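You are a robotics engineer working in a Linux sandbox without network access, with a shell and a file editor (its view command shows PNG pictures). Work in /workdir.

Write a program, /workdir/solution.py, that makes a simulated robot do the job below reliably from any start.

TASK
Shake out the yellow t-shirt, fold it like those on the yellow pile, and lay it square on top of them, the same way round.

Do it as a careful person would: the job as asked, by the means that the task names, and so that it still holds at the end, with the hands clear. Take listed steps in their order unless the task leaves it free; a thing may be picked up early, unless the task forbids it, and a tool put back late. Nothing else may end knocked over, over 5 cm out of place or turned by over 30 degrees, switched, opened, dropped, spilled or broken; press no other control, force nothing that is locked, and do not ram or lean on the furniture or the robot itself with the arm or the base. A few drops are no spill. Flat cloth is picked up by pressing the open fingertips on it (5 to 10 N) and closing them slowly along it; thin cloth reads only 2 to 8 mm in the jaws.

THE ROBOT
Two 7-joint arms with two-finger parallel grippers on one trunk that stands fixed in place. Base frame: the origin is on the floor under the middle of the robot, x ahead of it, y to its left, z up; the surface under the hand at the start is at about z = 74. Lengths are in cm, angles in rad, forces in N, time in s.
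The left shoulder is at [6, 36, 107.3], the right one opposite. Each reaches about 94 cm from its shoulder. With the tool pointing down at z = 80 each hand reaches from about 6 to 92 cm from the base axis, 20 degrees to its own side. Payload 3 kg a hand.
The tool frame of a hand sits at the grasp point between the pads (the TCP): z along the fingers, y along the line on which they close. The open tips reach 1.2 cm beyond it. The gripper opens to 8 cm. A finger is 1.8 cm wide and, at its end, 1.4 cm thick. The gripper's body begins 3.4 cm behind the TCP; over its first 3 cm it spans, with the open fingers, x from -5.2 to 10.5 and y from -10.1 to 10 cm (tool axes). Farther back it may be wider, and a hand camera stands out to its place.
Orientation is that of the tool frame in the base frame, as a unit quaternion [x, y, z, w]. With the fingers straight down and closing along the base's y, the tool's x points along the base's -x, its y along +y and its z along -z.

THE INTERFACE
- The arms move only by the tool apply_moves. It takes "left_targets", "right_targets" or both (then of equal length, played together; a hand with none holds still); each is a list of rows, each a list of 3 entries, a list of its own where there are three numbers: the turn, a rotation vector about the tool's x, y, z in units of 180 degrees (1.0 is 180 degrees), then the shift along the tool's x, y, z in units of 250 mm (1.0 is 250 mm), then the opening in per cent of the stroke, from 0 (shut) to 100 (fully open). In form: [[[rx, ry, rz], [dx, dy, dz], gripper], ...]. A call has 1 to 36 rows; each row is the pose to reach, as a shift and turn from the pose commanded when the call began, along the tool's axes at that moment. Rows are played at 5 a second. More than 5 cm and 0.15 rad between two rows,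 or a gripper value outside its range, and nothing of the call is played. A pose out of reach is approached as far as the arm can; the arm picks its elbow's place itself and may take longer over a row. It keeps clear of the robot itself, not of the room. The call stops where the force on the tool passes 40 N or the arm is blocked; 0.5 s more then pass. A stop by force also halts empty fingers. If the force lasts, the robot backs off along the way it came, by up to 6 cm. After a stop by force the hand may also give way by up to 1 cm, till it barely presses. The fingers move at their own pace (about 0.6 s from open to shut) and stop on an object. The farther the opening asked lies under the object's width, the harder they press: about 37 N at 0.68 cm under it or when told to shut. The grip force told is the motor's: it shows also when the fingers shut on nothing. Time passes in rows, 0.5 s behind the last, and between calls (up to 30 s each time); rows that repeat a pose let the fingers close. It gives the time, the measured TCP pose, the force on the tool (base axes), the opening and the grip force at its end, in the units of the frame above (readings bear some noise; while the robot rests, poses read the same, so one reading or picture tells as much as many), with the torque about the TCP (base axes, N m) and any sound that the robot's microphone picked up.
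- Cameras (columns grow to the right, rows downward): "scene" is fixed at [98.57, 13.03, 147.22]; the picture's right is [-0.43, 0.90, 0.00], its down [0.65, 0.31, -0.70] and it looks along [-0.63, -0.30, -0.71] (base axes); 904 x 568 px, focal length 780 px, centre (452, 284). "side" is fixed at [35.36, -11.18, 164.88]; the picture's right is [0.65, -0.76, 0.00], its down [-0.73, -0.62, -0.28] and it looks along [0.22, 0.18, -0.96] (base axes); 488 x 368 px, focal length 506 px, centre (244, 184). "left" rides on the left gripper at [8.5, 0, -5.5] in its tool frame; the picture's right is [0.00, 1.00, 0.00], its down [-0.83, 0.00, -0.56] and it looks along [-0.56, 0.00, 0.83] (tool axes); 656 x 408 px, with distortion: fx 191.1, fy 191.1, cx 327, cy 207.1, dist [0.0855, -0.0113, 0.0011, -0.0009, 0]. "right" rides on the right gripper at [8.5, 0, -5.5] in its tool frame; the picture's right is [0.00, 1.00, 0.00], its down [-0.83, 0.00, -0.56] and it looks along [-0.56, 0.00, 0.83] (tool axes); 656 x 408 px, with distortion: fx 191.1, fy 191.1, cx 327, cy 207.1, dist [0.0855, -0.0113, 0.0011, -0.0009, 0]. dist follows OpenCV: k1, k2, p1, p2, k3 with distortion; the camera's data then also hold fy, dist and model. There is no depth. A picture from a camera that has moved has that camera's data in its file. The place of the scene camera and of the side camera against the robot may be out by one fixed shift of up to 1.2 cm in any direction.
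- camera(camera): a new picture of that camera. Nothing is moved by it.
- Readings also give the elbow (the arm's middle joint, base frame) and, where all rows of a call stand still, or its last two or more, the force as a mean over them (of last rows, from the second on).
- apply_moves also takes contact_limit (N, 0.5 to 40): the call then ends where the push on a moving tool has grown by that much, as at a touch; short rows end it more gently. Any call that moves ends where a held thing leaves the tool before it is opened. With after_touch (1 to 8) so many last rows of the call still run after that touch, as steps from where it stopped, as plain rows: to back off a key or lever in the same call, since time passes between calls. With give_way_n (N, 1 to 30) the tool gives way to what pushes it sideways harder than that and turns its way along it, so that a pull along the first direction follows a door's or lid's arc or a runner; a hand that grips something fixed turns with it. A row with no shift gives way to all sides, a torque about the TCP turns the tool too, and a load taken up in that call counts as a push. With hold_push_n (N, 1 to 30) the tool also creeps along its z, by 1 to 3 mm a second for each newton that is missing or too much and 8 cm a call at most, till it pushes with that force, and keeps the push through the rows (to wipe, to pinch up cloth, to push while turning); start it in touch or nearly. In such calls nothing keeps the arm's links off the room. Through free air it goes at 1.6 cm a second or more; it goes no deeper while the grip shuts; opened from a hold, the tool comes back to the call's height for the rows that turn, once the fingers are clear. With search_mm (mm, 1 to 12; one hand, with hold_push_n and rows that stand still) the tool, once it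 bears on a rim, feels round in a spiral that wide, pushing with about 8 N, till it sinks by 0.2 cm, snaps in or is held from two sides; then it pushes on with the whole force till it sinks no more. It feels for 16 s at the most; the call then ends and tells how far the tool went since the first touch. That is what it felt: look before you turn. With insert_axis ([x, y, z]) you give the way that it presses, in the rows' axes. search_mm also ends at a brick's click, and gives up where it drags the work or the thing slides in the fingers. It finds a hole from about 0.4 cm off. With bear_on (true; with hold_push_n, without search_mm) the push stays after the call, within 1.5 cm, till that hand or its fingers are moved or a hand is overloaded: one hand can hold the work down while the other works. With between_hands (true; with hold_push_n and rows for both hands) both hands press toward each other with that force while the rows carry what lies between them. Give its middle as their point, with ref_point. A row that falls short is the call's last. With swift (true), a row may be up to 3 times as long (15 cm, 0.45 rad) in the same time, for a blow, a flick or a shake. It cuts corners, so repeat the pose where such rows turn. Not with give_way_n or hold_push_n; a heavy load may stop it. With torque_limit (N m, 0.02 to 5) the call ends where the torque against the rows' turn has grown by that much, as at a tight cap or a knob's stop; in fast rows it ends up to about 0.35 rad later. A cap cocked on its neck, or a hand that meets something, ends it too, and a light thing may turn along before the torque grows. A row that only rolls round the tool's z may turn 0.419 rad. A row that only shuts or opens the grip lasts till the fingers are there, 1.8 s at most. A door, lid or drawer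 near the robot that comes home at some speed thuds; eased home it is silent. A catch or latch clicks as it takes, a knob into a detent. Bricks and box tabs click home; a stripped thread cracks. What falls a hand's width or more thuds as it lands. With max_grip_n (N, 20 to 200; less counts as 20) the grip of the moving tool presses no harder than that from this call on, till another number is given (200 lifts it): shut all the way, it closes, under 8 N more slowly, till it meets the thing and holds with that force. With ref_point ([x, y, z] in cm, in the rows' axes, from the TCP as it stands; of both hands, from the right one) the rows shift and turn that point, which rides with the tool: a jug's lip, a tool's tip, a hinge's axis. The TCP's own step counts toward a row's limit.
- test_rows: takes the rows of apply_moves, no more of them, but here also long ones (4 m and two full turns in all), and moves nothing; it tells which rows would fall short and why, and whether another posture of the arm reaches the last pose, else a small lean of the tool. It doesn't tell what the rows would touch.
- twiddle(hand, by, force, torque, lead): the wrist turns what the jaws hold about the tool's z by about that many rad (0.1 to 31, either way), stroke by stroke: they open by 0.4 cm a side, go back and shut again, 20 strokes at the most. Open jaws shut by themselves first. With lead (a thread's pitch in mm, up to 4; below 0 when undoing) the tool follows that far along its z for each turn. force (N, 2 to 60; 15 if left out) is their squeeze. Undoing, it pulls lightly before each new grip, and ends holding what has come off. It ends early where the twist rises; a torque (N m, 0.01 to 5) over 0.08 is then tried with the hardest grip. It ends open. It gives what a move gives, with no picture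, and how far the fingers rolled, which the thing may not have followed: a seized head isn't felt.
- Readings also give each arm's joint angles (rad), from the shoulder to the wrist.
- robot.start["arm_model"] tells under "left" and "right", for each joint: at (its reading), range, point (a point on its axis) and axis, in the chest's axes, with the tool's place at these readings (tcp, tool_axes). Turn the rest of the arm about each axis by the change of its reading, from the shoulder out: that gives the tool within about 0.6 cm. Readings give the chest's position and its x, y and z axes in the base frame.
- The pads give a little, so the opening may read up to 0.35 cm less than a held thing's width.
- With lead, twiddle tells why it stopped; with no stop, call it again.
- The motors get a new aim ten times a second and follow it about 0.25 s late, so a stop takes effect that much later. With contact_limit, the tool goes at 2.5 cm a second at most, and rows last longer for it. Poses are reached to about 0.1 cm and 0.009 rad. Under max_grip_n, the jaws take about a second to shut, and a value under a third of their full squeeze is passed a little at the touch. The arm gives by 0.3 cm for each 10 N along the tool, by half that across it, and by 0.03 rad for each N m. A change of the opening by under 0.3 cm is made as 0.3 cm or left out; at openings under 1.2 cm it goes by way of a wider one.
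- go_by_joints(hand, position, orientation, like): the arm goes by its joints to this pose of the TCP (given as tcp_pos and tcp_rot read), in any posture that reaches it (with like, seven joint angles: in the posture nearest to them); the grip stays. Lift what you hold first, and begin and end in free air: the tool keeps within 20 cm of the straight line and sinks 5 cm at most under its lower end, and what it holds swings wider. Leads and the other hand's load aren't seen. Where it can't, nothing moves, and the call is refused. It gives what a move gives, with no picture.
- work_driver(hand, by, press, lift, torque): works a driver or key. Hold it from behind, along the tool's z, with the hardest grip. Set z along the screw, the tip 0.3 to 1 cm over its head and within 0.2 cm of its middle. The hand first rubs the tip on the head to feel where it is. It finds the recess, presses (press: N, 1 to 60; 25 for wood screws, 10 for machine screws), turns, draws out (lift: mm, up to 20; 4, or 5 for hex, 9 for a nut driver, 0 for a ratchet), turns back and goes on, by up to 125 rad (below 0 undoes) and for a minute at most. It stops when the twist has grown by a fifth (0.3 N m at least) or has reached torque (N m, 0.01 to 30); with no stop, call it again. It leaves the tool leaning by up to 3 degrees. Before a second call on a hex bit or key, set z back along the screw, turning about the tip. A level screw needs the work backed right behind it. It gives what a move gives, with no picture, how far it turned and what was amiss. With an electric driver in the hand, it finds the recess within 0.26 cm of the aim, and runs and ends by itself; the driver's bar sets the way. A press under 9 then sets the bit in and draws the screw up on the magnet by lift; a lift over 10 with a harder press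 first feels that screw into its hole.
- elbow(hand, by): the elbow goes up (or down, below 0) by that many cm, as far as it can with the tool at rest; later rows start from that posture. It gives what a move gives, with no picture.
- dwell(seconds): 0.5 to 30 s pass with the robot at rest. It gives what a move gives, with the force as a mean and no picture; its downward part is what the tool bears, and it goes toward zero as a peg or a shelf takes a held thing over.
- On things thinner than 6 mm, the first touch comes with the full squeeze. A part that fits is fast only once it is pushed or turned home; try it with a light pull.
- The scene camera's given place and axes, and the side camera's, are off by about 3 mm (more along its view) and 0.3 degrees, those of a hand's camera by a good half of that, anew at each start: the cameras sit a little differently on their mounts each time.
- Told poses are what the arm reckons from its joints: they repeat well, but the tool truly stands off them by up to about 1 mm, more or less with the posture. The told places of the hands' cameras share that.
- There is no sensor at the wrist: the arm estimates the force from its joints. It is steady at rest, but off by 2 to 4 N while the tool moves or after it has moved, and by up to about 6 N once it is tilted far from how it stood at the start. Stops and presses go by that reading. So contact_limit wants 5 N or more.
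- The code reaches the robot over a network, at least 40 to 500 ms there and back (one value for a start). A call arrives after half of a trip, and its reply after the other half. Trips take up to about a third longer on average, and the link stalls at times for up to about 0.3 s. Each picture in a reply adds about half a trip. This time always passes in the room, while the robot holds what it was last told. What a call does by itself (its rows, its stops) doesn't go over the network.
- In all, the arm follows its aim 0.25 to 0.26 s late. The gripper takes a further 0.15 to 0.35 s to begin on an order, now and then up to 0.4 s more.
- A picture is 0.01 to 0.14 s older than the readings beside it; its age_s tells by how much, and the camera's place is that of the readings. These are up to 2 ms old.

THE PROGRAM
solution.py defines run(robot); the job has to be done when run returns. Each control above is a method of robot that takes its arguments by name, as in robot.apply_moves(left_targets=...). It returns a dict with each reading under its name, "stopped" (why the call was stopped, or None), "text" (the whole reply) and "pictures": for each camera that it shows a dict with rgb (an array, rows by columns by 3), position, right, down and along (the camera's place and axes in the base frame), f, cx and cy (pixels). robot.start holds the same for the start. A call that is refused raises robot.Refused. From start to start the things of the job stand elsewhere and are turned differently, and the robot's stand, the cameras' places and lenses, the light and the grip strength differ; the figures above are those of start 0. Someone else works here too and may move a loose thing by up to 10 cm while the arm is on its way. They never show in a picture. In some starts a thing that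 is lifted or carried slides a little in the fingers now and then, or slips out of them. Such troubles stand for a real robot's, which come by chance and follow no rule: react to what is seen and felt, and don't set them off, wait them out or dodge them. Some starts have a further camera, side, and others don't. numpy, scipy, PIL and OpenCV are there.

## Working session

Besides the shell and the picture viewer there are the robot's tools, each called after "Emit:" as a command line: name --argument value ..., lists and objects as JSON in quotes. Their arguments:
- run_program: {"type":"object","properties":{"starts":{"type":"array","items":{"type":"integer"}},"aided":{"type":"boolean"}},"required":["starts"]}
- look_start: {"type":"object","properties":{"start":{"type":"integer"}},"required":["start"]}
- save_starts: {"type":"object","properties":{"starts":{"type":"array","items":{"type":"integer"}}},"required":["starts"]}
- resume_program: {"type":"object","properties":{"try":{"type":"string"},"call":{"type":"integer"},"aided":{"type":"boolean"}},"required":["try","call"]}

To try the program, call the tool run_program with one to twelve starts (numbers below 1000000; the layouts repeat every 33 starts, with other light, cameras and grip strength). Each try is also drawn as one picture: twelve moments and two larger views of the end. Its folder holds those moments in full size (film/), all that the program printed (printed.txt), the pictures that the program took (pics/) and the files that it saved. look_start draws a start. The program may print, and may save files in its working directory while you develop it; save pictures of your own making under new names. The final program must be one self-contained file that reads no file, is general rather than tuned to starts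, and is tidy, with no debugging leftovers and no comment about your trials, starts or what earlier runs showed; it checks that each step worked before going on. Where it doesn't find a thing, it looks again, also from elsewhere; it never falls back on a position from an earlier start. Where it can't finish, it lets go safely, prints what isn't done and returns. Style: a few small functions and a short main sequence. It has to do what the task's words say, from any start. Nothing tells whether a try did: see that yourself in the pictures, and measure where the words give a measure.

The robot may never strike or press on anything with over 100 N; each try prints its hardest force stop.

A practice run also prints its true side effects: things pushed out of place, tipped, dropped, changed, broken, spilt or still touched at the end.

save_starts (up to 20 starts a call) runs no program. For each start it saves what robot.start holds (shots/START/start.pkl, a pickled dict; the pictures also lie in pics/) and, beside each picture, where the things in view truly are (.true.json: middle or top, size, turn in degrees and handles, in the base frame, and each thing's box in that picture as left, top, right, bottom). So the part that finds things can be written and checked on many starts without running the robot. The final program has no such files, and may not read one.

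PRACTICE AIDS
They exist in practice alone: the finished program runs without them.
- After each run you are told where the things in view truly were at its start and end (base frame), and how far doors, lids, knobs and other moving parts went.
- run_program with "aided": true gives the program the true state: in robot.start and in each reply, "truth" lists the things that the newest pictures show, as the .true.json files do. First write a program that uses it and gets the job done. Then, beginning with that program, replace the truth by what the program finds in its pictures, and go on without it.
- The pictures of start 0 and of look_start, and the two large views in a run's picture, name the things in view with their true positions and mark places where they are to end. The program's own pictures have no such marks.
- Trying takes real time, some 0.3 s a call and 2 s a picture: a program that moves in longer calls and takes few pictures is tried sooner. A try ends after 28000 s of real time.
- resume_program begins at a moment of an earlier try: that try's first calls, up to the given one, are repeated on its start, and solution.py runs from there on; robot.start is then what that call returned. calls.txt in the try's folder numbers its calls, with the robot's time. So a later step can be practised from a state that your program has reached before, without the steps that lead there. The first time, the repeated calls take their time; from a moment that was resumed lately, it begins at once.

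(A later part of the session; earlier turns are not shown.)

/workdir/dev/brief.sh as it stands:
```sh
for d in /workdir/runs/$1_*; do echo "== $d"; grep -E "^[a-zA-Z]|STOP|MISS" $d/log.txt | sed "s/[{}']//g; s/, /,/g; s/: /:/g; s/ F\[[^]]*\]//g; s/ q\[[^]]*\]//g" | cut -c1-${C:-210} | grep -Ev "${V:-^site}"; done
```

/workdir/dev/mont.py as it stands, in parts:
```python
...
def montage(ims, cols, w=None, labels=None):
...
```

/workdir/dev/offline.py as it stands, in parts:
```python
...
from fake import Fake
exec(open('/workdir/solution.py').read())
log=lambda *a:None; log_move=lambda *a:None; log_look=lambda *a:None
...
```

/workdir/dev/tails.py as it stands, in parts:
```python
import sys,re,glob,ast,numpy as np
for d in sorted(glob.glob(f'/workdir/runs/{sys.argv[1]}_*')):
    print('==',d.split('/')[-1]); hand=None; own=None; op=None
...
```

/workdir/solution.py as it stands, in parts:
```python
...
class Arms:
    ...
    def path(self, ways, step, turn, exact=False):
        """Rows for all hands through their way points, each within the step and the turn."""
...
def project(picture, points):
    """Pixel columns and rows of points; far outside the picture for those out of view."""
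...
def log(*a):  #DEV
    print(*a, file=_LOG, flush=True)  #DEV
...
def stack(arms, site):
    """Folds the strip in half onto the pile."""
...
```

Emit:
run_program --starts '[149,139,136,155,157,146,133,138,143,152,158,162]'

```text
start 149: the program ran to its end; ended at 266 s after 128 calls; force stops 0; side effects: none; picture: runs/037_start149/film.png
truly, at the start (base frame, cm): yellow t-shirt middle [74.4, 12.7, 77.0], its own corners (two of the hem, then the upper outer ends) [[68.1, 17.8, 74.2], [72.2, 10.6, 74.5], [69.8, 5.4, 74.1], [72.9, 23.1, 74.1]], the middle of its top edge [82.4, 6.5, 74.9], 18% lying open; folded yellow t-shirt middle [76.0, -33.3, 77.1], turned -89.0 degrees; folded yellow t-shirt middle [76.8, -32.8, 75.0], turned -91.0 degrees; potted nerve plant middle [59.0, 56.5, 77.3], turned -90.0 degrees
truly, at the end (base frame, cm): yellow t-shirt middle [76.9, -34.6, 79.6], its own corners (two of the hem, then the upper outer ends) [[86.3, -31.3, 79.6], [88.5, -37.5, 78.6], [82.5, -35.8, 79.6], [80.6, -37.8, 81.5]], the middle of its top edge [88.4, -33.0, 78.4], 27% lying open; folded yellow t-shirt middle [78.0, -33.2, 77.1], turned -86.0 degrees; folded yellow t-shirt middle [79.0, -33.3, 75.0], turned -86.0 degrees; potted nerve plant middle [59.0, 56.5, 77.3], turned -90.0 degrees; potted moss middle [59.0, 64.0, 76.5], turned -90.0 degrees

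start 139: the program ran to its end; ended at 206 s after 83 calls; force stops 0; side effects: none; picture: runs/037_start139/film.png
truly, at the start (base frame, cm): yellow t-shirt middle [47.3, 28.9, 77.0], its own corners (two of the hem, then the upper outer ends) [[39.2, 29.3, 74.2], [46.8, 25.9, 74.5], [47.9, 20.3, 74.1], [39.9, 36.4, 74.1]], the middle of its top edge [57.4, 28.7, 74.9], 18% lying open; potted nerve plant middle [29.0, 76.5, 77.3], turned -90.0 degrees; folded yellow t-shirt middle [46.0, -13.3, 77.1], turned -89.0 degrees; folded yellow t-shirt middle [46.8, -12.8, 75.0], turned -91.0 degrees
truly, at the end (base frame, cm): yellow t-shirt middle [44.9, -13.9, 79.5], its own corners (two of the hem, then the upper outer ends) [[55.8, -5.0, 79.2], [56.1, -16.8, 78.7], [50.0, -9.7, 79.2], [48.7, -18.3, 80.3]], the middle of its top edge [57.3, -15.2, 78.7], 27% lying open; folded yellow t-shirt middle [46.0, -13.3, 77.1], turned -89.0 degrees; folded yellow t-shirt middle [46.8, -12.8, 75.0], turned -91.0 degrees; potted nerve plant middle [29.0, 76.5, 77.3], turned -90.0 degrees; glasshouse roof middle [39.0, 84.0, 77.3], turned -90.0 degrees; potted moss middle [29.0, 84.0, 76.5], turned -90.0 degrees; eaves frame middle [53.0, 84.0, 74.5], turned -90.0 degrees

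start 136: the program ran to its end; ended at 184 s after 82 calls; force stops 0; side effects: none; picture: runs/037_start136/film.png
truly, at the start (base frame, cm): yellow t-shirt middle [59.9, 27.8, 77.0], its own corners (two of the hem, then the upper outer ends) [[51.9, 28.8, 74.2], [59.1, 24.8, 74.5], [59.8, 19.1, 74.1], [53.2, 35.9, 74.1]], the middle of its top edge [70.0, 26.7, 74.9], 17% lying open; folded yellow t-shirt middle [51.0, -18.3, 77.1], turned -89.0 degrees; folded yellow t-shirt middle [51.8, -17.8, 75.0], turned -91.0 degrees; potted nerve plant middle [34.0, 71.5, 77.3], turned -90.0 degrees
truly, at the end (base frame, cm): yellow t-shirt middle [50.1, -18.6, 79.5], its own corners (two of the hem, then the upper outer ends) [[60.5, -14.6, 79.3], [61.0, -22.5, 79.7], [55.3, -17.7, 80.2], [54.3, -21.6, 81.2]], the middle of its top edge [62.2, -18.5, 78.7], 27% lying open; folded yellow t-shirt middle [50.9, -18.3, 77.1], turned -89.0 degrees; folded yellow t-shirt middle [51.8, -17.8, 75.0], turned -91.0 degrees; potted nerve plant middle [34.0, 71.5, 77.3], turned -90.0 degrees; glasshouse roof middle [44.0, 79.0, 77.3], turned -90.0 degrees; potted moss middle [34.0, 79.0, 76.5], turned -90.0 degrees

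start 155: the program ran to its end; ended at 224 s after 103 calls; force stops 1, the hardest at 40 N; side effects: none; picture: runs/037_start155/film.png
truly, at the start (base frame, cm): yellow t-shirt middle [55.6, 15.2, 77.0], its own corners (two of the hem, then the upper outer ends) [[48.6, 19.2, 74.2], [53.8, 12.7, 74.5], [52.3, 7.3, 74.1], [52.5, 25.3, 74.1]], the middle of its top edge [64.6, 10.3, 74.9], 18% lying open; folded yellow t-shirt middle [46.0, -23.3, 77.1], turned -89.0 degrees; folded yellow t-shirt middle [46.8, -22.8, 75.0], turned -91.0 degrees; potted nerve plant middle [29.0, 66.5, 77.3], turned -90.0 degrees
truly, at the end (base frame, cm): yellow t-shirt middle [44.6, -24.0, 79.5], its own corners (two of the hem, then the upper outer ends) [[57.1, -16.7, 80.0], [53.5, -28.4, 79.5], [50.6, -23.4, 78.8], [49.7, -28.2, 80.3]], the middle of its top edge [57.2, -24.3, 78.3], 27% lying open; folded yellow t-shirt middle [46.0, -23.3, 77.1], turned -89.0 degrees; folded yellow t-shirt middle [46.8, -22.8, 75.0], turned -91.0 degrees; potted nerve plant middle [29.0, 66.5, 77.3], turned -90.0 degrees; glasshouse roof middle [39.0, 74.0, 77.3], turned -90.0 degrees; potted moss middle [29.0, 74.0, 76.5], turned -90.0 degrees; eaves frame middle [53.0, 74.0, 74.5], turned -90.0 degrees

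start 157: the program ran to its end; ended at 290 s after 141 calls; force stops 0; side effects: none; picture: runs/037_start157/film.png
truly, at the start (base frame, cm): yellow t-shirt middle [66.0, -3.0, 77.0], its own corners (two of the hem, then the upper outer ends) [[58.6, 0.0, 74.2], [64.6, -5.7, 74.5], [63.8, -11.3, 74.1], [61.6, 6.6, 74.1]], the middle of its top edge [75.5, -6.6, 74.9], 18% lying open; folded yellow t-shirt middle [66.0, -43.3, 77.1], turned -89.0 degrees; potted nerve plant middle [49.0, 46.5, 77.3], turned -90.0 degrees; folded yellow t-shirt middle [66.8, -42.8, 75.0], turned -91.0 degrees; potted moss middle [49.0, 54.0, 76.5], turned -90.0 degrees
truly, at the end (base frame, cm): yellow t-shirt middle [65.2, -44.6, 79.6], its own corners (two of the hem, then the upper outer ends) [[76.6, -36.0, 79.2], [75.2, -49.7, 79.3], [71.5, -46.3, 79.4], [70.4, -47.2, 80.5]], the middle of its top edge [77.2, -44.7, 78.3], 27% lying open; folded yellow t-shirt middle [66.3, -43.1, 77.1], turned -88.0 degrees; folded yellow t-shirt middle [67.1, -43.0, 75.0], turned -89.0 degrees; potted nerve plant middle [49.0, 46.5, 77.3], turned -90.0 degrees; potted moss middle [49.0, 54.0, 76.5], turned -90.0 degrees; glasshouse roof middle [59.0, 54.0, 77.3], turned -90.0 degrees

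start 146: the program ran to its end; ended at 666 s after 282 calls; force stops 0; side effects: none; picture: runs/037_start146/film.png
truly, at the start (base frame, cm): yellow t-shirt middle [60.1, 22.7, 77.0], its own corners (two of the hem, then the upper outer ends) [[52.8, 25.8, 74.2], [58.6, 20.0, 74.5], [57.7, 14.4, 74.1], [56.0, 32.3, 74.1]], the middle of its top edge [69.6, 18.8, 74.9], 18% lying open; folded yellow t-shirt middle [56.0, -23.3, 77.1], turned -89.0 degrees; folded yellow t-shirt middle [56.8, -22.8, 75.0], turned -91.0 degrees; potted nerve plant middle [39.0, 66.5, 77.3], turned -90.0 degrees
truly, at the end (base frame, cm): yellow t-shirt middle [55.4, -23.2, 79.4], its own corners (two of the hem, then the upper outer ends) [[66.9, -19.4, 79.0], [65.8, -31.6, 80.0], [61.4, -22.8, 78.7], [60.6, -27.8, 79.3]], the middle of its top edge [67.6, -24.2, 78.6], 28% lying open; folded yellow t-shirt middle [55.9, -23.3, 77.1], turned -89.0 degrees; folded yellow t-shirt middle [56.8, -22.8, 75.0], turned -91.0 degrees; potted nerve plant middle [39.0, 66.5, 77.3], turned -90.0 degrees; potted moss middle [39.0, 74.0, 76.5], turned -90.0 degrees; glasshouse roof middle [49.0, 74.0, 77.3], turned -90.0 degrees

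start 133: the program ran to its end; ended at 779 s after 281 calls; force stops 2, the hardest at 40 N; side effects: none; picture: runs/037_start133/film.png
truly, at the start (base frame, cm): yellow t-shirt middle [67.5, 12.6, 77.0], its own corners (two of the hem, then the upper outer ends) [[59.4, 12.2, 74.2], [67.3, 9.5, 74.5], [68.9, 4.1, 74.1], [59.5, 19.4, 74.1]], the middle of its top edge [77.6, 13.2, 74.9], 18% lying open; folded yellow t-shirt middle [56.0, -33.3, 77.1], turned -89.0 degrees; folded yellow t-shirt middle [56.8, -32.8, 75.0], turned -91.0 degrees; potted nerve plant middle [39.0, 56.5, 77.3], turned -90.0 degrees
truly, at the end (base frame, cm): yellow t-shirt middle [54.8, -33.5, 79.5], its own corners (two of the hem, then the upper outer ends) [[66.5, -28.9, 79.0], [64.3, -38.9, 79.7], [59.7, -34.7, 79.8], [59.0, -37.0, 80.9]], the middle of its top edge [66.9, -33.3, 78.5], 28% lying open; folded yellow t-shirt middle [56.0, -33.3, 77.1], turned -89.0 degrees; folded yellow t-shirt middle [56.8, -32.8, 75.0], turned -91.0 degrees; potted nerve plant middle [39.0, 56.5, 77.3], turned -90.0 degrees; potted moss middle [39.0, 64.0, 76.5], turned -90.0 degrees; glasshouse roof middle [49.0, 64.0, 77.3], turned -90.0 degrees; eaves frame middle [63.0, 64.0, 74.5], turned -90.0 degrees

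start 138: the program ran to its end; ended at 242 s after 104 calls; force stops 0; side effects: none; picture: runs/037_start138/film.png
truly, at the start (base frame, cm): yellow t-shirt middle [61.0, 6.8, 77.0], its own corners (two of the hem, then the upper outer ends) [[54.4, 11.4, 74.2], [58.9, 4.5, 74.5], [56.9, -0.8, 74.1], [58.8, 17.1, 74.1]], the middle of its top edge [69.4, 1.1, 74.9], 18% lying open; folded yellow t-shirt middle [51.0, -38.3, 77.1], turned -89.0 degrees; folded yellow t-shirt middle [51.8, -37.8, 75.0], turned -91.0 degrees; eaves frame middle [58.0, 59.0, 74.5], turned -90.0 degrees
truly, at the end (base frame, cm): yellow t-shirt middle [49.9, -38.4, 79.5], its own corners (two of the hem, then the upper outer ends) [[61.3, -32.5, 79.0], [58.5, -43.6, 79.8], [56.1, -38.5, 78.8], [53.3, -42.2, 80.4]], the middle of its top edge [62.0, -38.3, 78.3], 27% lying open; folded yellow t-shirt middle [51.0, -38.3, 77.1], turned -89.0 degrees; folded yellow t-shirt middle [51.8, -37.8, 75.0], turned -91.0 degrees; potted nerve plant middle [34.0, 51.5, 77.3], turned -90.0 degrees; glasshouse roof middle [44.0, 59.0, 77.3], turned -90.0 degrees; potted moss middle [34.0, 59.0, 76.5], turned -90.0 degrees; eaves frame middle [58.0, 59.0, 74.5], turned -90.0 degrees

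start 143: the program ran to its end; ended at 228 s after 105 calls; force stops 0; side effects: none; picture: runs/037_start143/film.png
truly, at the start (base frame, cm): yellow t-shirt middle [57.2, 0.5, 77.0], its own corners (two of the hem, then the upper outer ends) [[49.7, 3.3, 74.2], [55.8, -2.2, 74.5], [55.2, -7.9, 74.1], [52.6, 10.0, 74.1]], the middle of its top edge [66.8, -2.9, 74.9], 18% lying open; folded yellow t-shirt middle [46.0, -38.3, 77.1], turned -89.0 degrees; folded yellow t-shirt middle [46.8, -37.8, 75.0], turned -91.0 degrees; eaves frame middle [53.0, 59.0, 74.5], turned -90.0 degrees; glasshouse roof middle [39.0, 59.0, 77.3], turned -90.0 degrees
truly, at the end (base frame, cm): yellow t-shirt middle [44.9, -38.9, 79.4], its own corners (two of the hem, then the upper outer ends) [[56.0, -35.1, 79.4], [57.1, -46.8, 79.4], [51.4, -39.0, 79.2], [48.6, -41.6, 79.4]], the middle of its top edge [57.0, -38.3, 78.5], 28% lying open; folded yellow t-shirt middle [46.0, -38.3, 77.1], turned -89.0 degrees; folded yellow t-shirt middle [46.8, -37.8, 75.0], turned -91.0 degrees; glasshouse roof middle [39.0, 59.0, 77.3], turned -90.0 degrees; potted nerve plant middle [29.0, 51.5, 77.3], turned -90.0 degrees; potted moss middle [29.0, 59.0, 76.5], turned -90.0 degrees; eaves frame middle [53.0, 59.0, 74.5], turned -90.0 degrees

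start 152: the program ran to its end; ended at 216 s after 106 calls; force stops 0; side effects: none; picture: runs/037_start152/film.png
truly, at the start (base frame, cm): yellow t-shirt middle [57.9, 0.2, 77.0], its own corners (two of the hem, then the upper outer ends) [[50.7, 3.7, 74.2], [56.3, -2.4, 74.5], [55.1, -8.0, 74.1], [54.2, 10.0, 74.1]], the middle of its top edge [67.2, -4.1, 74.9], 17% lying open; folded yellow t-shirt middle [51.0, -48.3, 77.1], turned -89.0 degrees; folded yellow t-shirt middle [51.9, -47.8, 75.0], turned -91.0 degrees; potted nerve plant middle [34.0, 41.5, 77.3], turned -90.0 degrees; glasshouse roof middle [44.0, 49.0, 77.3], turned -90.0 degrees; eaves frame middle [58.0, 49.0, 74.5], turned -90.0 degrees; potted moss middle [34.0, 49.0, 76.5], turned -90.0 degrees
truly, at the end (base frame, cm): yellow t-shirt middle [48.5, -49.1, 79.7], its own corners (two of the hem, then the upper outer ends) [[59.1, -46.4, 78.5], [58.3, -51.4, 79.7], [54.8, -45.4, 80.0], [52.1, -53.4, 81.3]], the middle of its top edge [59.7, -51.0, 78.5], 25% lying open; folded yellow t-shirt middle [49.9, -48.1, 77.1], turned -94.0 degrees; folded yellow t-shirt middle [50.7, -48.7, 75.0], turned -95.0 degrees; glasshouse roof middle [44.0, 49.0, 77.3], turned -90.0 degrees; potted nerve plant middle [34.0, 41.5, 77.3], turned -90.0 degrees; potted moss middle [34.0, 49.0, 76.5], turned -90.0 degrees; eaves frame middle [58.0, 49.0, 74.5], turned -90.0 degrees

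start 158: the program ran to its end; ended at 563 s after 249 calls; force stops 0; side effects: none; picture: runs/037_start158/film.png
truly, at the start (base frame, cm): yellow t-shirt middle [66.2, 0.5, 77.0], its own corners (two of the hem, then the upper outer ends) [[58.3, 1.7, 74.2], [65.4, -2.5, 74.5], [66.0, -8.1, 74.1], [59.7, 8.7, 74.1]], the middle of its top edge [76.3, -0.8, 74.9], 17% lying open; folded yellow t-shirt middle [61.0, -38.3, 77.1], turned -89.0 degrees; folded yellow t-shirt middle [61.8, -37.8, 75.0], turned -91.0 degrees; potted nerve plant middle [44.0, 51.5, 77.3], turned -90.0 degrees; potted moss middle [44.0, 59.0, 76.5], turned -90.0 degrees; glasshouse roof middle [54.0, 59.0, 77.3], turned -90.0 degrees; eaves frame middle [68.0, 59.0, 74.5], turned -90.0 degrees
truly, at the end (base frame, cm): yellow t-shirt middle [59.4, -39.1, 79.5], its own corners (two of the hem, then the upper outer ends) [[71.6, -34.2, 78.8], [70.2, -44.3, 78.7], [64.5, -40.6, 79.7], [62.7, -42.1, 81.0]], the middle of its top edge [71.0, -39.2, 78.3], 26% lying open; folded yellow t-shirt middle [60.4, -38.5, 77.1], turned -90.0 degrees; potted nerve plant middle [44.0, 51.5, 77.3], turned -90.0 degrees; folded yellow t-shirt middle [61.3, -38.9, 75.0], turned -91.0 degrees; potted moss middle [44.0, 59.0, 76.5], turned -90.0 degrees; glasshouse roof middle [54.0, 59.0, 77.3], turned -90.0 degrees

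start 162: the program ran to its end; ended at 215 s after 103 calls; force stops 0; side effects: none; picture: runs/037_start162/film.png
truly, at the start (base frame, cm): yellow t-shirt middle [54.1, 12.4, 77.0], its own corners (two of the hem, then the upper outer ends) [[46.9, 15.8, 74.2], [52.5, 9.8, 74.5], [51.4, 4.2, 74.1], [50.3, 22.1, 74.1]], the middle of its top edge [63.4, 8.2, 74.9], 18% lying open; folded yellow t-shirt middle [46.0, -28.3, 77.1], turned -89.0 degrees; folded yellow t-shirt middle [46.8, -27.8, 75.0], turned -91.0 degrees
truly, at the end (base frame, cm): yellow t-shirt middle [44.9, -28.5, 79.6], its own corners (two of the hem, then the upper outer ends) [[56.3, -24.1, 79.0], [57.0, -33.4, 78.9], [50.3, -27.7, 79.4], [48.6, -32.8, 80.1]], the middle of its top edge [56.9, -27.9, 78.4], 27% lying open; folded yellow t-shirt middle [46.0, -28.3, 77.1], turned -89.0 degrees; folded yellow t-shirt middle [46.8, -27.8, 75.0], turned -91.0 degrees; potted nerve plant middle [29.0, 61.5, 77.3], turned -90.0 degrees; glasshouse roof middle [39.0, 69.0, 77.3], turned -90.0 degrees; potted moss middle [29.0, 69.0, 76.5], turned -90.0 degrees; eaves frame middle [53.0, 69.0, 74.5], turned -90.0 degrees
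```

```bash
cd /workdir; C=150 V='^tension|^straighten|^measure|^site|^\[|^middle|^pile' sh dev/brief.sh 037; grep -h "passed its limit" runs/037*/log.txt | cut -c1-220
```

```text
== /workdir/runs/037_start133
tail [49.4,12.8] [-0.4,-0.9] length 49.6
tail [38.4,8.9] [-0.3,-0.9] length 54.2
fit [59.7,-4.4] 141.3 coll:(1.0,1.0),shou:(1.0,1.0),slee:(0.5,1.0),cuff:(0.5,1.0),armp:(0.7,1.0),side:(0.0,0.6),hem:(0.0,0.0) [-18.0,40.6]
fit [46.7,-19.0] 95.5 coll:(0.0,0.0),shou:(0.0,0.0),slee:(0.0,0.0),cuff:(0.0,0.9),armp:(0.0,0.8),side:(0.0,0.9),hem:(0.2,0.9) 32.0 27.0
SETBACK the shirts far sleeve does not lie open
tail [49.7,8.9] [-0.3,-0.9] length 52.5
fit [60.8,-3.1] 139.2 coll:(1.0,1.0),shou:(1.0,1.0),slee:(0.9,1.0),cuff:(0.5,1.0),armp:(0.5,0.8),side:(0.0,0.8),hem:(0.0,0.0) [-14.2,40.7]
fit [54.8,-13.6] 92.3 coll:(1.0,0.8),shou:(0.9,0.8),slee:(0.1,0.2),cuff:(0.0,0.0),armp:(0.0,0.0),side:(1.0,0.0),hem:(0.1,0.0) 0.0 3.0
SETBACK the shirts far sleeve does not lie open
tail [47.7,12.5] [-0.1,-1.0] length 49.9
tail [44.2,9.6] [-0.6,-0.8] length 52.5
fit [20.5,29.3] -51.8 coll:(0.0,0.0),shou:(0.0,0.0),slee:(0.2,0.0),cuff:(0.9,0.0),armp:(0.3,0.0),side:(0.6,0.0),hem:(1.0,0.9) [17.8,7.7]
next tip [37.1,-14.4] 1.9
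tail [51.8,7.0] [0.1,-1.0] length 53.9
fit [23.3,-9.2] 60.3 coll:(0.0,0.0),shou:(0.0,0.5),slee:(0.0,1.0),cuff:(0.0,0.9),armp:(0.0,0.8),side:(0.0,0.5),hem:(0.4,1.0) [8.1,46.3]
next tip [59.1,21.9] 3.1
SETBACK the shirt hangs over the tables edge
tail [54.8,35.8] [-0.4,-0.9] length 33.0
tail [48.3,28.7] [-0.0,-1.0] length 37.8
tail [48.7,3.7] [0.2,-1.0] length 56.4
fit [57.9,23.3] -141.7 coll:(1.0,1.0),shou:(1.0,1.0),slee:(1.0,0.2),cuff:(0.9,0.0),armp:(1.0,0.0),side:(0.6,0.0),hem:(0.0,0.0) [-20.8,7.4]
next tip [37.6,-16.0] 1.9
tail [51.2,7.0] [-0.1,-1.0] length 53.9
fit [22.4,-8.4] 56.6 coll:(0.0,0.0),shou:(0.0,0.3),slee:(0.0,1.0),cuff:(0.0,0.9),armp:(0.0,0.3),side:(0.0,0.4),hem:(0.3,1.0) [9.8,45.5]
next tip [59.8,19.6] 3.1
tail [56.8,4.6] [-0.4,-0.9] length 56.1
fit [61.2,-5.5] 138.5 coll:(1.0,1.0),shou:(1.0,1.0),slee:(0.5,1.0),cuff:(0.0,0.9),armp:(0.2,1.0),side:(0.0,0.9),hem:(0.0,0.0) [-15.8,43.2]
fit [43.8,-17.8] 82.6 coll:(1.0,1.0),shou:(0.3,1.0),slee:(0.0,1.0),cuff:(0.0,0.9),armp:(0.0,0.8),side:(0.0,1.0),hem:(0.7,1.0) 0.0 0.0
line [-10.1,1.3] [-10.1,46.0] False True
fit [43.9,-14.7] 89.5 coll:(1.0,1.0),shou:(0.3,1.0),slee:(0.0,0.9),cuff:(0.0,0.9),armp:(0.0,1.0),side:(0.0,1.0),hem:(0.5,1.0) 31.0 22.0
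line [-10.1,1.0] [-10.1,46.6] True True
strip [53.6,-16.4] 1.57 [20.0,47.1] 0.959 401 [-2.5,13.8]
run-up -4.0
stack [-0.6,-1.7] [0.3,1.3] [21.2,25.7] bulge 0.2 418 [0.5,-0.0]
END None
== /workdir/runs/037_start136
tail [51.2,28.2] [-0.1,-1.0] length 49.1
tail [44.3,21.4] [0.3,-0.9] length 54.7
fit [59.5,6.8] 139.0 coll:(1.0,1.0),shou:(1.0,1.0),slee:(0.3,1.0),cuff:(0.4,1.0),armp:(0.5,0.8),side:(0.0,0.8),hem:(0.0,0.0) [-18.6,43.3]
fit [45.0,-3.5] 89.6 coll:(0.9,0.9),shou:(0.0,1.0),slee:(0.0,1.0),cuff:(0.0,0.8),armp:(0.0,0.0),side:(0.0,1.0),hem:(0.5,1.0) 63.0 65.0
line [-10.1,1.7] [-10.1,46.4] True True
strip [53.6,-1.6] 1.58 [19.2,46.8] 0.954 421 [-0.6,13.2]
run-up -4.0
stack [-1.1,-1.7] [0.6,1.0] [22.0,25.2] bulge 1.0 437 [0.3,0.3]
END None
== /workdir/runs/037_start138
tail [49.4,10.2] [-0.2,-1.0] length 47.8
tail [45.4,-2.5] [-0.2,-1.0] length 57.6
fit [59.3,-6.5] 138.7 coll:(1.0,1.0),shou:(1.0,1.0),slee:(0.7,1.0),cuff:(0.0,1.0),armp:(0.0,1.0),side:(0.0,0.6),hem:(0.0,0.0) [-17.8,42.6]
fit [44.5,-17.6] 87.1 coll:(1.0,1.0),shou:(0.2,1.0),slee:(0.0,1.0),cuff:(0.0,0.9),armp:(0.0,0.8),side:(0.0,0.8),hem:(0.0,0.4) 80.0 70.0
line [-10.1,1.7] [-10.1,45.7] True False
fit [43.9,-16.4] 87.0 coll:(1.0,1.0),shou:(0.3,1.0),slee:(0.0,1.0),cuff:(0.0,1.0),armp:(0.0,0.8),side:(0.0,0.9),hem:(0.5,0.8) 0.0 0.0
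line [-10.1,1.1] [-10.1,46.5] False True
fit [45.1,-16.1] 89.3 coll:(1.0,1.0),shou:(0.3,1.0),slee:(0.0,1.0),cuff:(0.0,0.9),armp:(0.0,0.8),side:(0.0,1.0),hem:(0.5,1.0) 36.0 20.0
line [-10.1,0.6] [-10.1,47.0] True True
strip [53.4,-16.7] 1.57 [20.1,47.4] 0.957 432 [-1.6,14.0]
run-up -4.0
stack [-0.4,-1.6] [0.9,1.1] [21.5,25.3] bulge 0.5 383 [0.0,-0.3]
END None
== /workdir/runs/037_start139
tail [50.3,35.0] [-0.2,-1.0] length 47.8
tail [47.4,21.5] [0.2,-1.0] length 58.1
fit [60.0,12.3] 137.0 coll:(1.0,1.0),shou:(1.0,1.0),slee:(0.7,1.0),cuff:(0.0,1.0),armp:(0.0,0.8),side:(0.0,0.7),hem:(0.0,0.0) [-16.4,44.0]
fit [42.3,1.6] 83.3 coll:(0.1,1.0),shou:(0.0,1.0),slee:(0.0,1.0),cuff:(0.0,0.9),armp:(0.0,0.8),side:(0.0,1.0),hem:(0.2,0.5) 10.0 14.0
line [-10.1,1.5] [-10.1,46.2] True True
strip [53.3,3.1] 1.57 [19.8,47.1] 0.937 480 [-0.5,14.6]
run-up -4.0
stack [-0.1,-1.3] [0.6,1.0] [21.0,24.9] bulge 0.6 463 [0.9,-0.5]
END None
== /workdir/runs/037_start143
tail [49.6,11.3] [-0.4,-0.9] length 46.9
tail [38.3,7.7] [-0.3,-1.0] length 51.5
fit [61.0,-3.6] 143.8 coll:(1.0,1.0),shou:(1.0,1.0),slee:(1.0,1.0),cuff:(0.6,1.0),armp:(0.7,0.8),side:(0.0,0.6),hem:(0.0,0.0) [-17.1,39.9]
fit [45.1,-16.0] 92.4 coll:(1.0,1.0),shou:(0.3,1.0),slee:(0.0,1.0),cuff:(0.0,0.9),armp:(0.0,0.8),side:(0.0,0.7),hem:(0.0,0.0) 53.0 52.0
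line [-10.1,1.7] [-10.1,43.5] True False
fit [46.0,-16.6] 88.1 coll:(0.6,1.0),shou:(0.3,1.0),slee:(0.0,1.0),cuff:(0.0,1.0),armp:(0.0,0.8),side:(0.0,0.9),hem:(0.3,0.9) 0.0 0.0
line [-10.1,1.3] [-10.1,46.3] False True
fit [45.4,-16.2] 89.2 coll:(1.0,1.0),shou:(0.4,1.0),slee:(0.0,1.0),cuff:(0.0,0.9),armp:(0.0,1.0),side:(0.0,1.0),hem:(0.5,1.0) 45.0 37.0
line [-10.1,0.5] [-10.1,46.7] True True
strip [54.0,-16.3] 1.59 [20.7,47.5] 0.968 412 [-1.3,13.6]
run-up -4.0
stack [-0.4,-1.4] [1.2,1.2] [22.1,25.4] bulge 0.9 359 [0.2,0.8]
END None
== /workdir/runs/037_start146
tail [48.2,23.9] [-0.4,-0.9] length 49.1
tail [46.0,15.4] [-0.3,-1.0] length 55.5
fit [59.3,3.6] 137.1 coll:(1.0,1.0),shou:(1.0,1.0),slee:(0.7,1.0),cuff:(0.0,1.0),armp:(0.0,1.0),side:(0.0,0.7),hem:(0.0,0.0) [-16.6,42.5]
fit [45.9,-8.7] 92.2 coll:(0.0,0.0),shou:(0.0,0.0),slee:(0.0,0.3),cuff:(0.0,0.9),armp:(0.0,0.8),side:(0.0,0.9),hem:(0.3,0.9) 79.0 97.0
SETBACK the shirts far sleeve does not lie open
tail [53.2,26.3] [-0.5,-0.9] length 47.2
tail [44.8,21.3] [-0.4,-0.9] length 51.3
fit [27.8,39.7] -63.5 coll:(0.0,0.0),shou:(0.2,0.0),slee:(0.1,0.0),cuff:(0.1,0.0),armp:(0.0,0.0),side:(0.8,0.0),hem:(1.0,0.6) [12.1,1.9]
next tip [36.7,-3.9] 1.9
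tail [42.9,17.7] [0.1,-1.0] length 54.3
SETBACK stopped in row 18 (right hand):the held thing left the tool; the commanded pose is now the measured one
tail [61.1,49.0] [0.2,-1.0] length 35.4
SETBACK stopped in row 4 (left hand):the held thing left the tool; the commanded pose is now the measured one
tail [57.9,36.9] [0.3,-1.0] length 40.3
tail [43.7,29.0] [0.1,-1.0] length 45.9
tail [52.8,19.7] [0.2,-1.0] length 52.1
SETBACK stopped in row 16 (right hand):the held thing left the tool; the commanded pose is now the measured one
tail [58.9,49.9] [-0.3,-0.9] length 33.6
tail [47.4,41.6] [0.3,-0.9] length 36.2
tail [44.0,29.7] [-0.5,-0.9] length 45.4
tail [40.6,17.7] [-0.6,-0.8] length 54.8
fit [55.4,3.0] 134.3 coll:(1.0,1.0),shou:(1.0,1.0),slee:(0.2,1.0),cuff:(0.0,1.0),armp:(0.0,0.8),side:(0.0,0.6),hem:(0.0,0.0) [-17.8,41.1]
fit [43.9,-6.1] 84.6 coll:(0.0,0.0),shou:(0.0,0.1),slee:(0.0,1.0),cuff:(0.0,0.9),armp:(0.0,0.8),side:(0.0,1.0),hem:(0.7,1.0) 0.0 0.0
line [-10.1,3.0] [-10.1,46.1] False False
fit [45.3,-5.1] 91.4 coll:(1.0,1.0),shou:(0.4,1.0),slee:(0.0,1.0),cuff:(0.0,0.9),armp:(0.0,1.0),side:(0.0,1.0),hem:(0.4,1.0) 19.0 15.0
line [-10.1,0.9] [-10.1,46.7] True True
strip [53.6,-6.6] 1.58 [19.9,46.9] 0.964 405 [-1.3,13.4]
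run-up -4.0
stack [-1.1,-2.1] [0.9,0.6] [22.2,25.3] bulge 1.3 418 [0.0,-0.9]
END None
== /workdir/runs/037_start149
tail [65.8,12.2] [-0.1,-1.0] length 49.7
tail [67.9,1.7] [0.3,-1.0] length 57.6
fit [75.5,-7.3] 137.8 coll:(1.0,1.0),shou:(1.0,1.0),slee:(0.7,1.0),cuff:(0.0,1.0),armp:(0.0,0.8),side:(0.0,0.7),hem:(0.0,0.0) [-17.6,43.6]
fit [49.6,-16.6] 80.4 coll:(0.0,0.2),shou:(0.0,1.0),slee:(0.0,1.0),cuff:(0.0,0.9),armp:(0.0,0.8),side:(0.0,1.0),hem:(0.3,1.0) 107.0 88.0
line [-10.1,1.7] [-10.1,46.2] True True
strip [63.5,3.0] 1.59 [20.0,46.6] 0.97 490 [-0.6,13.8]
strip [63.5,3.0] 1.59 [20.1,46.6] 0.97 499 [-0.7,13.7]
run-up -3.0
stack [0.2,-1.0] [0.7,1.1] [21.0,24.9] bulge 0.3 491 [0.2,0.1]
END None
== /workdir/runs/037_start152
tail [48.6,-0.6] [-0.3,-1.0] length 48.5
tail [45.6,-12.0] [-0.0,-1.0] length 57.3
fit [60.1,-12.9] 138.4 coll:(1.0,1.0),shou:(1.0,1.0),slee:(0.3,1.0),cuff:(0.4,1.0),armp:(0.0,1.0),side:(0.0,0.7),hem:(0.0,0.0) [-17.0,43.4]
fit [44.9,-23.9] 86.3 coll:(1.0,1.0),shou:(0.2,1.0),slee:(0.0,1.0),cuff:(0.0,0.9),armp:(0.0,0.8),side:(0.0,1.0),hem:(0.2,0.7) 66.0 55.0
line [-10.1,1.5] [-10.1,46.0] True True
strip [53.6,-22.7] 1.58 [19.1,47.4] 0.938 433 [-0.3,14.5]
strip [53.6,-22.7] 1.58 [19.1,47.3] 0.939 427 [-0.3,14.5]
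run-up -4.0
stack [0.5,-1.1] [0.8,1.3] [20.9,25.0] bulge 0.7 442 [0.7,-0.6]
END None
== /workdir/runs/037_start155
tail [48.6,24.4] [-0.3,-1.0] length 48.4
tail [41.3,14.6] [-0.4,-0.9] length 56.7
fit [59.6,2.8] 137.7 coll:(1.0,1.0),shou:(1.0,1.0),slee:(0.7,1.0),cuff:(0.0,1.0),armp:(0.0,0.8),side:(0.0,0.7),hem:(0.0,0.0) [-17.0,43.3]
fit [43.6,-5.9] 85.2 coll:(0.9,1.0),shou:(0.0,1.0),slee:(0.0,1.0),cuff:(0.0,0.9),armp:(0.0,0.8),side:(0.0,0.9),hem:(0.1,0.0) 51.0 43.0
line [-10.1,1.2] [-10.1,44.0] True False
fit [45.7,-6.1] 91.7 coll:(1.0,1.0),shou:(0.3,1.0),slee:(0.0,1.0),cuff:(0.0,1.0),armp:(0.0,0.8),side:(0.0,1.0),hem:(0.4,1.0) 0.0 0.0
line [-10.1,1.5] [-10.1,46.1] False True
fit [45.2,-6.4] 90.1 coll:(1.0,1.0),shou:(0.3,1.0),slee:(0.0,1.0),cuff:(0.0,0.9),armp:(0.0,0.8),side:(0.0,1.0),hem:(0.5,1.0) 12.0 0.0
line [-10.1,0.3] [-10.1,46.7] True True
strip [53.9,-6.1] 1.57 [20.0,47.0] 0.946 468 [-1.0,13.9]
run-up -4.0
stack [-0.1,-1.9] [1.9,1.6] [22.3,26.0] bulge 0.8 435 [0.2,0.2]
END None
== /workdir/runs/037_start157
tail [53.6,3.9] [-0.3,-0.9] length 48.9
tail [54.7,-8.6] [0.3,-1.0] length 58.2
fit [69.0,-8.1] 137.8 coll:(1.0,1.0),shou:(1.0,1.0),slee:(0.6,1.0),cuff:(0.0,0.9),armp:(0.0,1.0),side:(0.0,0.7),hem:(0.0,0.0) [-17.4,42.8]
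fit [49.2,-17.6] 84.1 coll:(0.9,1.0),shou:(0.0,1.0),slee:(0.0,1.0),cuff:(0.0,1.0),armp:(0.0,0.8),side:(0.0,0.7),hem:(0.0,0.0) 46.0 45.0
line [-10.1,1.6] [-10.1,42.8] True False
fit [49.6,-16.0] 87.5 coll:(1.0,1.0),shou:(0.2,1.0),slee:(0.0,1.0),cuff:(0.0,0.9),armp:(0.0,1.0),side:(0.0,0.8),hem:(0.0,0.6) 0.0 0.0
line [-10.1,1.4] [-10.1,45.6] False True
fit [50.0,-17.9] 89.5 coll:(1.0,1.0),shou:(0.2,1.0),slee:(0.0,1.0),cuff:(0.0,1.0),armp:(0.0,0.8),side:(0.0,0.8),hem:(0.4,0.7) 22.0 19.0
line [-10.1,1.5] [-10.1,46.3] True True
strip [53.7,-13.1] 1.58 [20.7,46.8] 0.956 464 [-1.4,14.5]
strip [53.7,-13.1] 1.58 [20.7,46.8] 0.956 469 [-1.4,14.5]
run-up -3.0
stack [-1.2,-0.4] [0.3,1.0] [21.9,24.2] bulge 0.4 396 [0.5,-0.5]
END None
== /workdir/runs/037_start158
tail [52.7,7.9] [-0.2,-1.0] length 49.4
tail [45.5,1.3] [0.4,-0.9] length 54.8
fit [63.5,-6.0] 137.4 coll:(1.0,1.0),shou:(1.0,1.0),slee:(0.5,1.0),cuff:(0.0,1.0),armp:(0.2,0.8),side:(0.0,0.6),hem:(0.0,0.0) [-17.3,41.7]
fit [46.7,-18.4] 89.6 coll:(0.0,0.0),shou:(0.0,0.0),slee:(0.0,0.8),cuff:(0.0,0.9),armp:(0.0,0.8),side:(0.0,0.9),hem:(0.5,0.7) 48.0 39.0
line [-10.1,4.2] [-10.1,45.3] True False
fit [47.9,-14.8] 91.5 coll:(1.0,1.0),shou:(0.4,1.0),slee:(0.0,1.0),cuff:(0.0,0.9),armp:(0.0,0.8),side:(0.0,0.9),hem:(0.3,0.9) 0.0 0.0
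line [-10.1,1.2] [-10.1,45.6] False True
fit [45.3,-16.3] 87.8 coll:(1.0,1.0),shou:(0.1,1.0),slee:(0.0,1.0),cuff:(0.0,1.0),armp:(0.0,0.8),side:(0.0,0.8),hem:(0.5,0.8) 16.0 16.0
line [-10.1,1.1] [-10.1,46.1] True True
strip [54.5,-16.6] 1.59 [18.7,46.9] 0.955 401 [-0.9,14.8]
SETBACK the sides are not folded neatly
tail [54.9,6.7] [-0.3,-1.0] length 50.4
tail [50.8,3.9] [0.2,-1.0] length 52.4
fit [32.6,32.0] -56.7 coll:(0.0,0.0),shou:(0.0,0.0),slee:(0.0,0.0),cuff:(0.0,0.0),armp:(0.0,0.0),side:(0.6,0.1),hem:(0.7,1.0) [11.2,4.8]
next tip [44.2,-14.5] 1.9
tail [53.2,1.7] [0.0,-1.0] length 54.0
fit [60.7,-4.5] 139.5 coll:(1.0,1.0),shou:(1.0,1.0),slee:(0.4,1.0),cuff:(0.0,0.9),armp:(0.0,0.8),side:(0.0,0.7),hem:(0.0,0.0) [-19.6,38.0]
fit [56.1,-10.2] 90.5 coll:(1.0,0.1),shou:(0.9,0.0),slee:(0.1,0.0),cuff:(0.0,0.0),armp:(0.0,0.0),side:(0.8,0.0),hem:(0.0,0.0) 0.0 0.0
SETBACK the shirts far sleeve does not lie open
tail [55.0,5.5] [0.0,-1.0] length 51.3
fit [59.9,-4.4] 135.9 coll:(1.0,1.0),shou:(1.0,1.0),slee:(0.3,1.0),cuff:(0.0,0.9),armp:(0.0,0.8),side:(0.0,0.4),hem:(0.0,0.0) [-16.6,37.6]
fit [49.7,-20.0] 100.6 coll:(0.0,0.0),shou:(0.0,0.0),slee:(0.0,0.7),cuff:(0.0,0.9),armp:(0.0,0.8),side:(0.0,0.9),hem:(0.0,0.7) 0.0 0.0
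line [-10.1,4.2] [-10.1,46.0] False False
fit [47.4,-14.6] 90.4 coll:(1.0,1.0),shou:(0.4,1.0),slee:(0.0,1.0),cuff:(0.0,0.9),armp:(0.0,0.8),side:(0.0,1.0),hem:(0.3,1.0) 62.0 55.0
line [-10.1,1.2] [-10.1,46.2] True True
strip [54.0,-16.4] 1.58 [19.7,46.9] 0.963 448 [-1.1,13.5]
strip [54.4,-16.4] 1.59 [19.6,46.9] 0.966 457 [-0.9,13.6]
run-up -3.0
stack [-0.4,-1.1] [0.5,0.9] [21.3,24.7] bulge 0.4 439 [0.4,-0.5]
END None
== /workdir/runs/037_start162
tail [48.5,20.2] [-0.3,-1.0] length 48.0
tail [46.8,8.7] [0.1,-1.0] length 56.6
fit [59.2,-1.8] 137.3 coll:(1.0,1.0),shou:(1.0,1.0),slee:(0.7,1.0),cuff:(0.0,0.9),armp:(0.0,1.0),side:(0.0,0.6),hem:(0.0,0.0) [-16.8,43.0]
fit [44.3,-12.2] 88.2 coll:(0.9,1.0),shou:(0.0,1.0),slee:(0.0,1.0),cuff:(0.0,0.9),armp:(0.0,0.8),side:(0.0,0.9),hem:(0.2,0.2) 71.0 65.0
line [-10.1,1.4] [-10.1,43.8] True False
fit [44.7,-10.5] 89.9 coll:(1.0,1.0),shou:(0.3,1.0),slee:(0.0,1.0),cuff:(0.0,1.0),armp:(0.0,0.8),side:(0.0,1.0),hem:(0.4,1.0) 0.0 0.0
line [-10.1,1.5] [-10.1,46.1] False True
fit [44.8,-11.2] 90.2 coll:(1.0,1.0),shou:(0.3,1.0),slee:(0.0,1.0),cuff:(0.0,0.9),armp:(0.0,1.0),side:(0.0,1.0),hem:(0.5,1.0) 26.0 17.0
line [-10.1,0.5] [-10.1,46.7] True True
strip [53.9,-11.6] 1.59 [19.5,47.6] 0.977 459 [-1.4,14.4]
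run-up -4.0
stack [-0.3,-1.5] [1.0,1.2] [21.9,25.2] bulge 0.9 429 [-0.1,-0.7]
END None
[100] t=251.3 w=1887 n=11 g31 hold_push_n l:[35.7, 30.8, 75.3] y-1.17 L-0.06,0.14 F[0.6, 0.7, -0.4] o4.03 q[0.4, -0.3, -0.7, -0.4] STOP stopped in row 7 (left hand): the force on the tool passed its limit at 40 N (the re
[128] t=329.9 w=2232 n=11 g23 hold_push_n l:[37.3, -14.5, 75.2] y-2.01 L0.00,0.00 F[0.8, 0.6, 1.6] o3.53 q[0.9, 0.1, -0.2, -0.9] STOP stopped in row 7 (left hand): the force on the tool passed its limit at 40 N (the read
[33] t=62.4 w=480 n=11 g24 hold_push_n r:[41.2, 14.6, 75.2] y1.16 L-0.00,-0.00 F[-0.9, -1.8, 3.3] o3.5 q[0.8, 0.1, -0.2, -0.1] STOP stopped in row 7 (right hand): the force on the tool passed its limit at 40 N (the readi
```

```bash
cd /workdir; cat dev/tv.py; cat dev/pick.py; cat dev/mont.py; ls runs/037_start149/film
```

```text
"""tv.py out cols file... : top views centred on the shirt, with true key points"""
import sys; sys.path.insert(0,'/workdir/dev')
from vis import *; from mont import montage
import os
out,cols=sys.argv[1],int(sys.argv[2])
hx,hy,res=[float(v) for v in os.environ.get('BOX','32,38,0.2').split(',')]
ims=[];fs=sys.argv[3:]
for f in fs:
    p=load(f); t=p.get('truth')
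    if 'C' in os.environ: c=[float(v) for v in os.environ['C'].split(',')]
    elif t: c=t['centre']
    else:
        big=top(p,74.3,20,110,-30,70,0.5,False).astype(float); b,g,r=np.moveaxis(big,-1,0)
        m=((r-b>0.3*(r+b)+4)&(g>0.55*r)&(g<0.95*r)).astype(np.uint8)
        n,lab,st,ce=cv2.connectedComponentsWithStats(m)
        ok=[i for i in range(1,n) if st[i,4]>400]
        i=min(ok,key=lambda i:ce[i][0]) if ok else 0
        c=[110-ce[i][1]*0.5,70-ce[i][0]*0.5]
    x1,y1=round(c[0]+hx),round(c[1]+hy)
    im=top(p,z=float(os.environ.get('Z',74.3)),x0=x1-2*hx,x1=x1,y0=y1-2*hy,y1=y1,res=res)
    if t and not os.environ.get('NOT'):
        for q,col in zip(t['own_corners']+[t['neck']],[(0,0,255),(255,0,255),(255,0,0),(255,255,0),(0,0,0)]):
            cv2.circle(im,(int((y1-q[1])/res),int((x1-q[0])/res)),3,col,-1)
    ims.append(im)
cv2.imwrite(out,montage(ims,cols,labels=[f.split('runs/')[-1].replace('start','').replace('.png','') for f in fs]))
"""pick.py run regex offset [starts]: files of the pictures just before log lines that match"""
import sys,glob,re,os
run,rx,which=sys.argv[1],sys.argv[2],sys.argv[3]
for d in sorted(glob.glob(f'/workdir/runs/{run}_*'),key=lambda d:int(d.split('start')[-1])):
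    if len(sys.argv)>4 and d.split('start')[-1] not in sys.argv[4:]: continue
    last=None; out=[]
    for l in open(d+'/log.txt'):
        m=re.match(r'\[(\d+)\] look (left|right)',l)
        if m: last=f'{d}/c{int(m[1]):03d}_{m[2]}.png'
        elif re.match(rx,l): out.append(last)
    print(*(out if which=='all' else out[int(which):][:1] if len(out)>max(int(which),-int(which)-1) else []))
import sys, cv2, numpy as np
def montage(ims, cols, w=None, labels=None):
    if w is None: w=ims[0].shape[1]
    out=[]
    for i,im in enumerate(ims):
        if im.ndim==2: im=cv2.cvtColor(im,cv2.COLOR_GRAY2BGR)
        h=int(round(im.shape[0]*w/im.shape[1]))
        im=cv2.resize(im,(w,h),interpolation=cv2.INTER_AREA if w<im.shape[1] else cv2.INTER_CUBIC)
        if labels is not None:
            cv2.putText(im,str(labels[i]),(4,16),0,0.5,(0,0,0),3);cv2.putText(im,str(labels[i]),(4,16),0,0.5,(255,255,255),1)
        out.append(im)
    H=max(i.shape[0] for i in out)
    rows=(len(out)+cols-1)//cols
    M=np.zeros((rows*H,cols*w,3),np.uint8)
    for i,im in enumerate(out):
        r,c=divmod(i,cols); M[r*H:r*H+im.shape[0],c*w:(c+1)*w]=im
    return M
if __name__=='__main__':
    out,cols,w=sys.argv[1],int(sys.argv[2]),int(sys.argv[3])
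    fs=sys.argv[4:]
    cv2.imwrite(out,montage([cv2.imread(f) for f in fs],cols,w,['/'.join(f.split('/')[-3::2]) for f in fs]))
00_0s.png
01_21s.png
02_40s.png
03_60s.png
04_83s.png
05_101s.png
06_131s.png
07_155s.png
08_183s.png
09_220s.png
10_249s.png
11_266s.png
```

```bash
cd /workdir; cat > /tmp/final.py <<'E'
import sys,glob,os,re,json,ast; sys.path.insert(0,'/workdir/dev'); os.chdir('/tmp')
from mont import montage
exec(open('/workdir/solution.py').read())
def load(f):
    p={k:(np.array(v) if isinstance(v,list) else v) for k,v in json.load(open(f[:-3]+'json')).items() if k!='truth'}
    p['rgb']=cv2.imread(f)[...,::-1].copy(); return p
tops=[];sc=[];lab=[]
for d in sorted(glob.glob(f'/workdir/runs/{sys.argv[1]}_*')):
    l=[x for x in open(d+'/log.txt') if x.startswith('site')][0]; pm=np.array(ast.literal_eval(l[5:l.index(']')+1]))
    p=load(sorted(glob.glob(d+'/c*_right.png'))[-1])
    g=np.stack(np.meshgrid(np.arange(19,-19,-0.1),np.arange(19,-19,-0.1),indexing='ij'),-1)+pm
    u,v=project(p,np.dstack([g,np.full(g.shape[:2],79.3)])); tops.append(cv2.remap(p['rgb'],u,v,cv2.INTER_CUBIC)[...,::-1].copy())
    p=load(sorted(glob.glob(d+'/c*_scene.png'))[-1]); u,v=project(p,np.array([[*pm,78]])); u,v=int(u[0]),int(v[0])
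    im=cv2.copyMakeBorder(p['rgb'],200,200,200,200,cv2.BORDER_CONSTANT); sc.append(im[v+110:v+290,u+70:u+330,::-1].copy()); lab.append(d[14:])
cv2.imwrite('/workdir/viz/f_top.png',montage(tops,4,labels=lab)); cv2.imwrite('/workdir/viz/f_sc.png',montage(sc,4,400,labels=lab))
E
python3 /tmp/final.py 037
```

```text
Traceback (most recent call last):
  File "/tmp/final.py", line 15, in <module>
    cv2.imwrite('/workdir/viz/f_top.png',montage(tops,4,labels=lab)); cv2.imwrite('/workdir/viz/f_sc.png',montage(sc,4,400,labels=lab))
                                                                                                          ~~~~~~~^^^^^^^^^^^^^^^^^^^^^
  File "/workdir/dev/mont.py", line 8, in montage
    im=cv2.resize(im,(w,h),interpolation=cv2.INTER_AREA if w<im.shape[1] else cv2.INTER_CUBIC)
cv2.error: OpenCV(4.12.0) /io/opencv/modules/imgproc/src/resize.cpp:4208: error: (-215:Assertion failed) !ssize.empty() in function 'resize'
```

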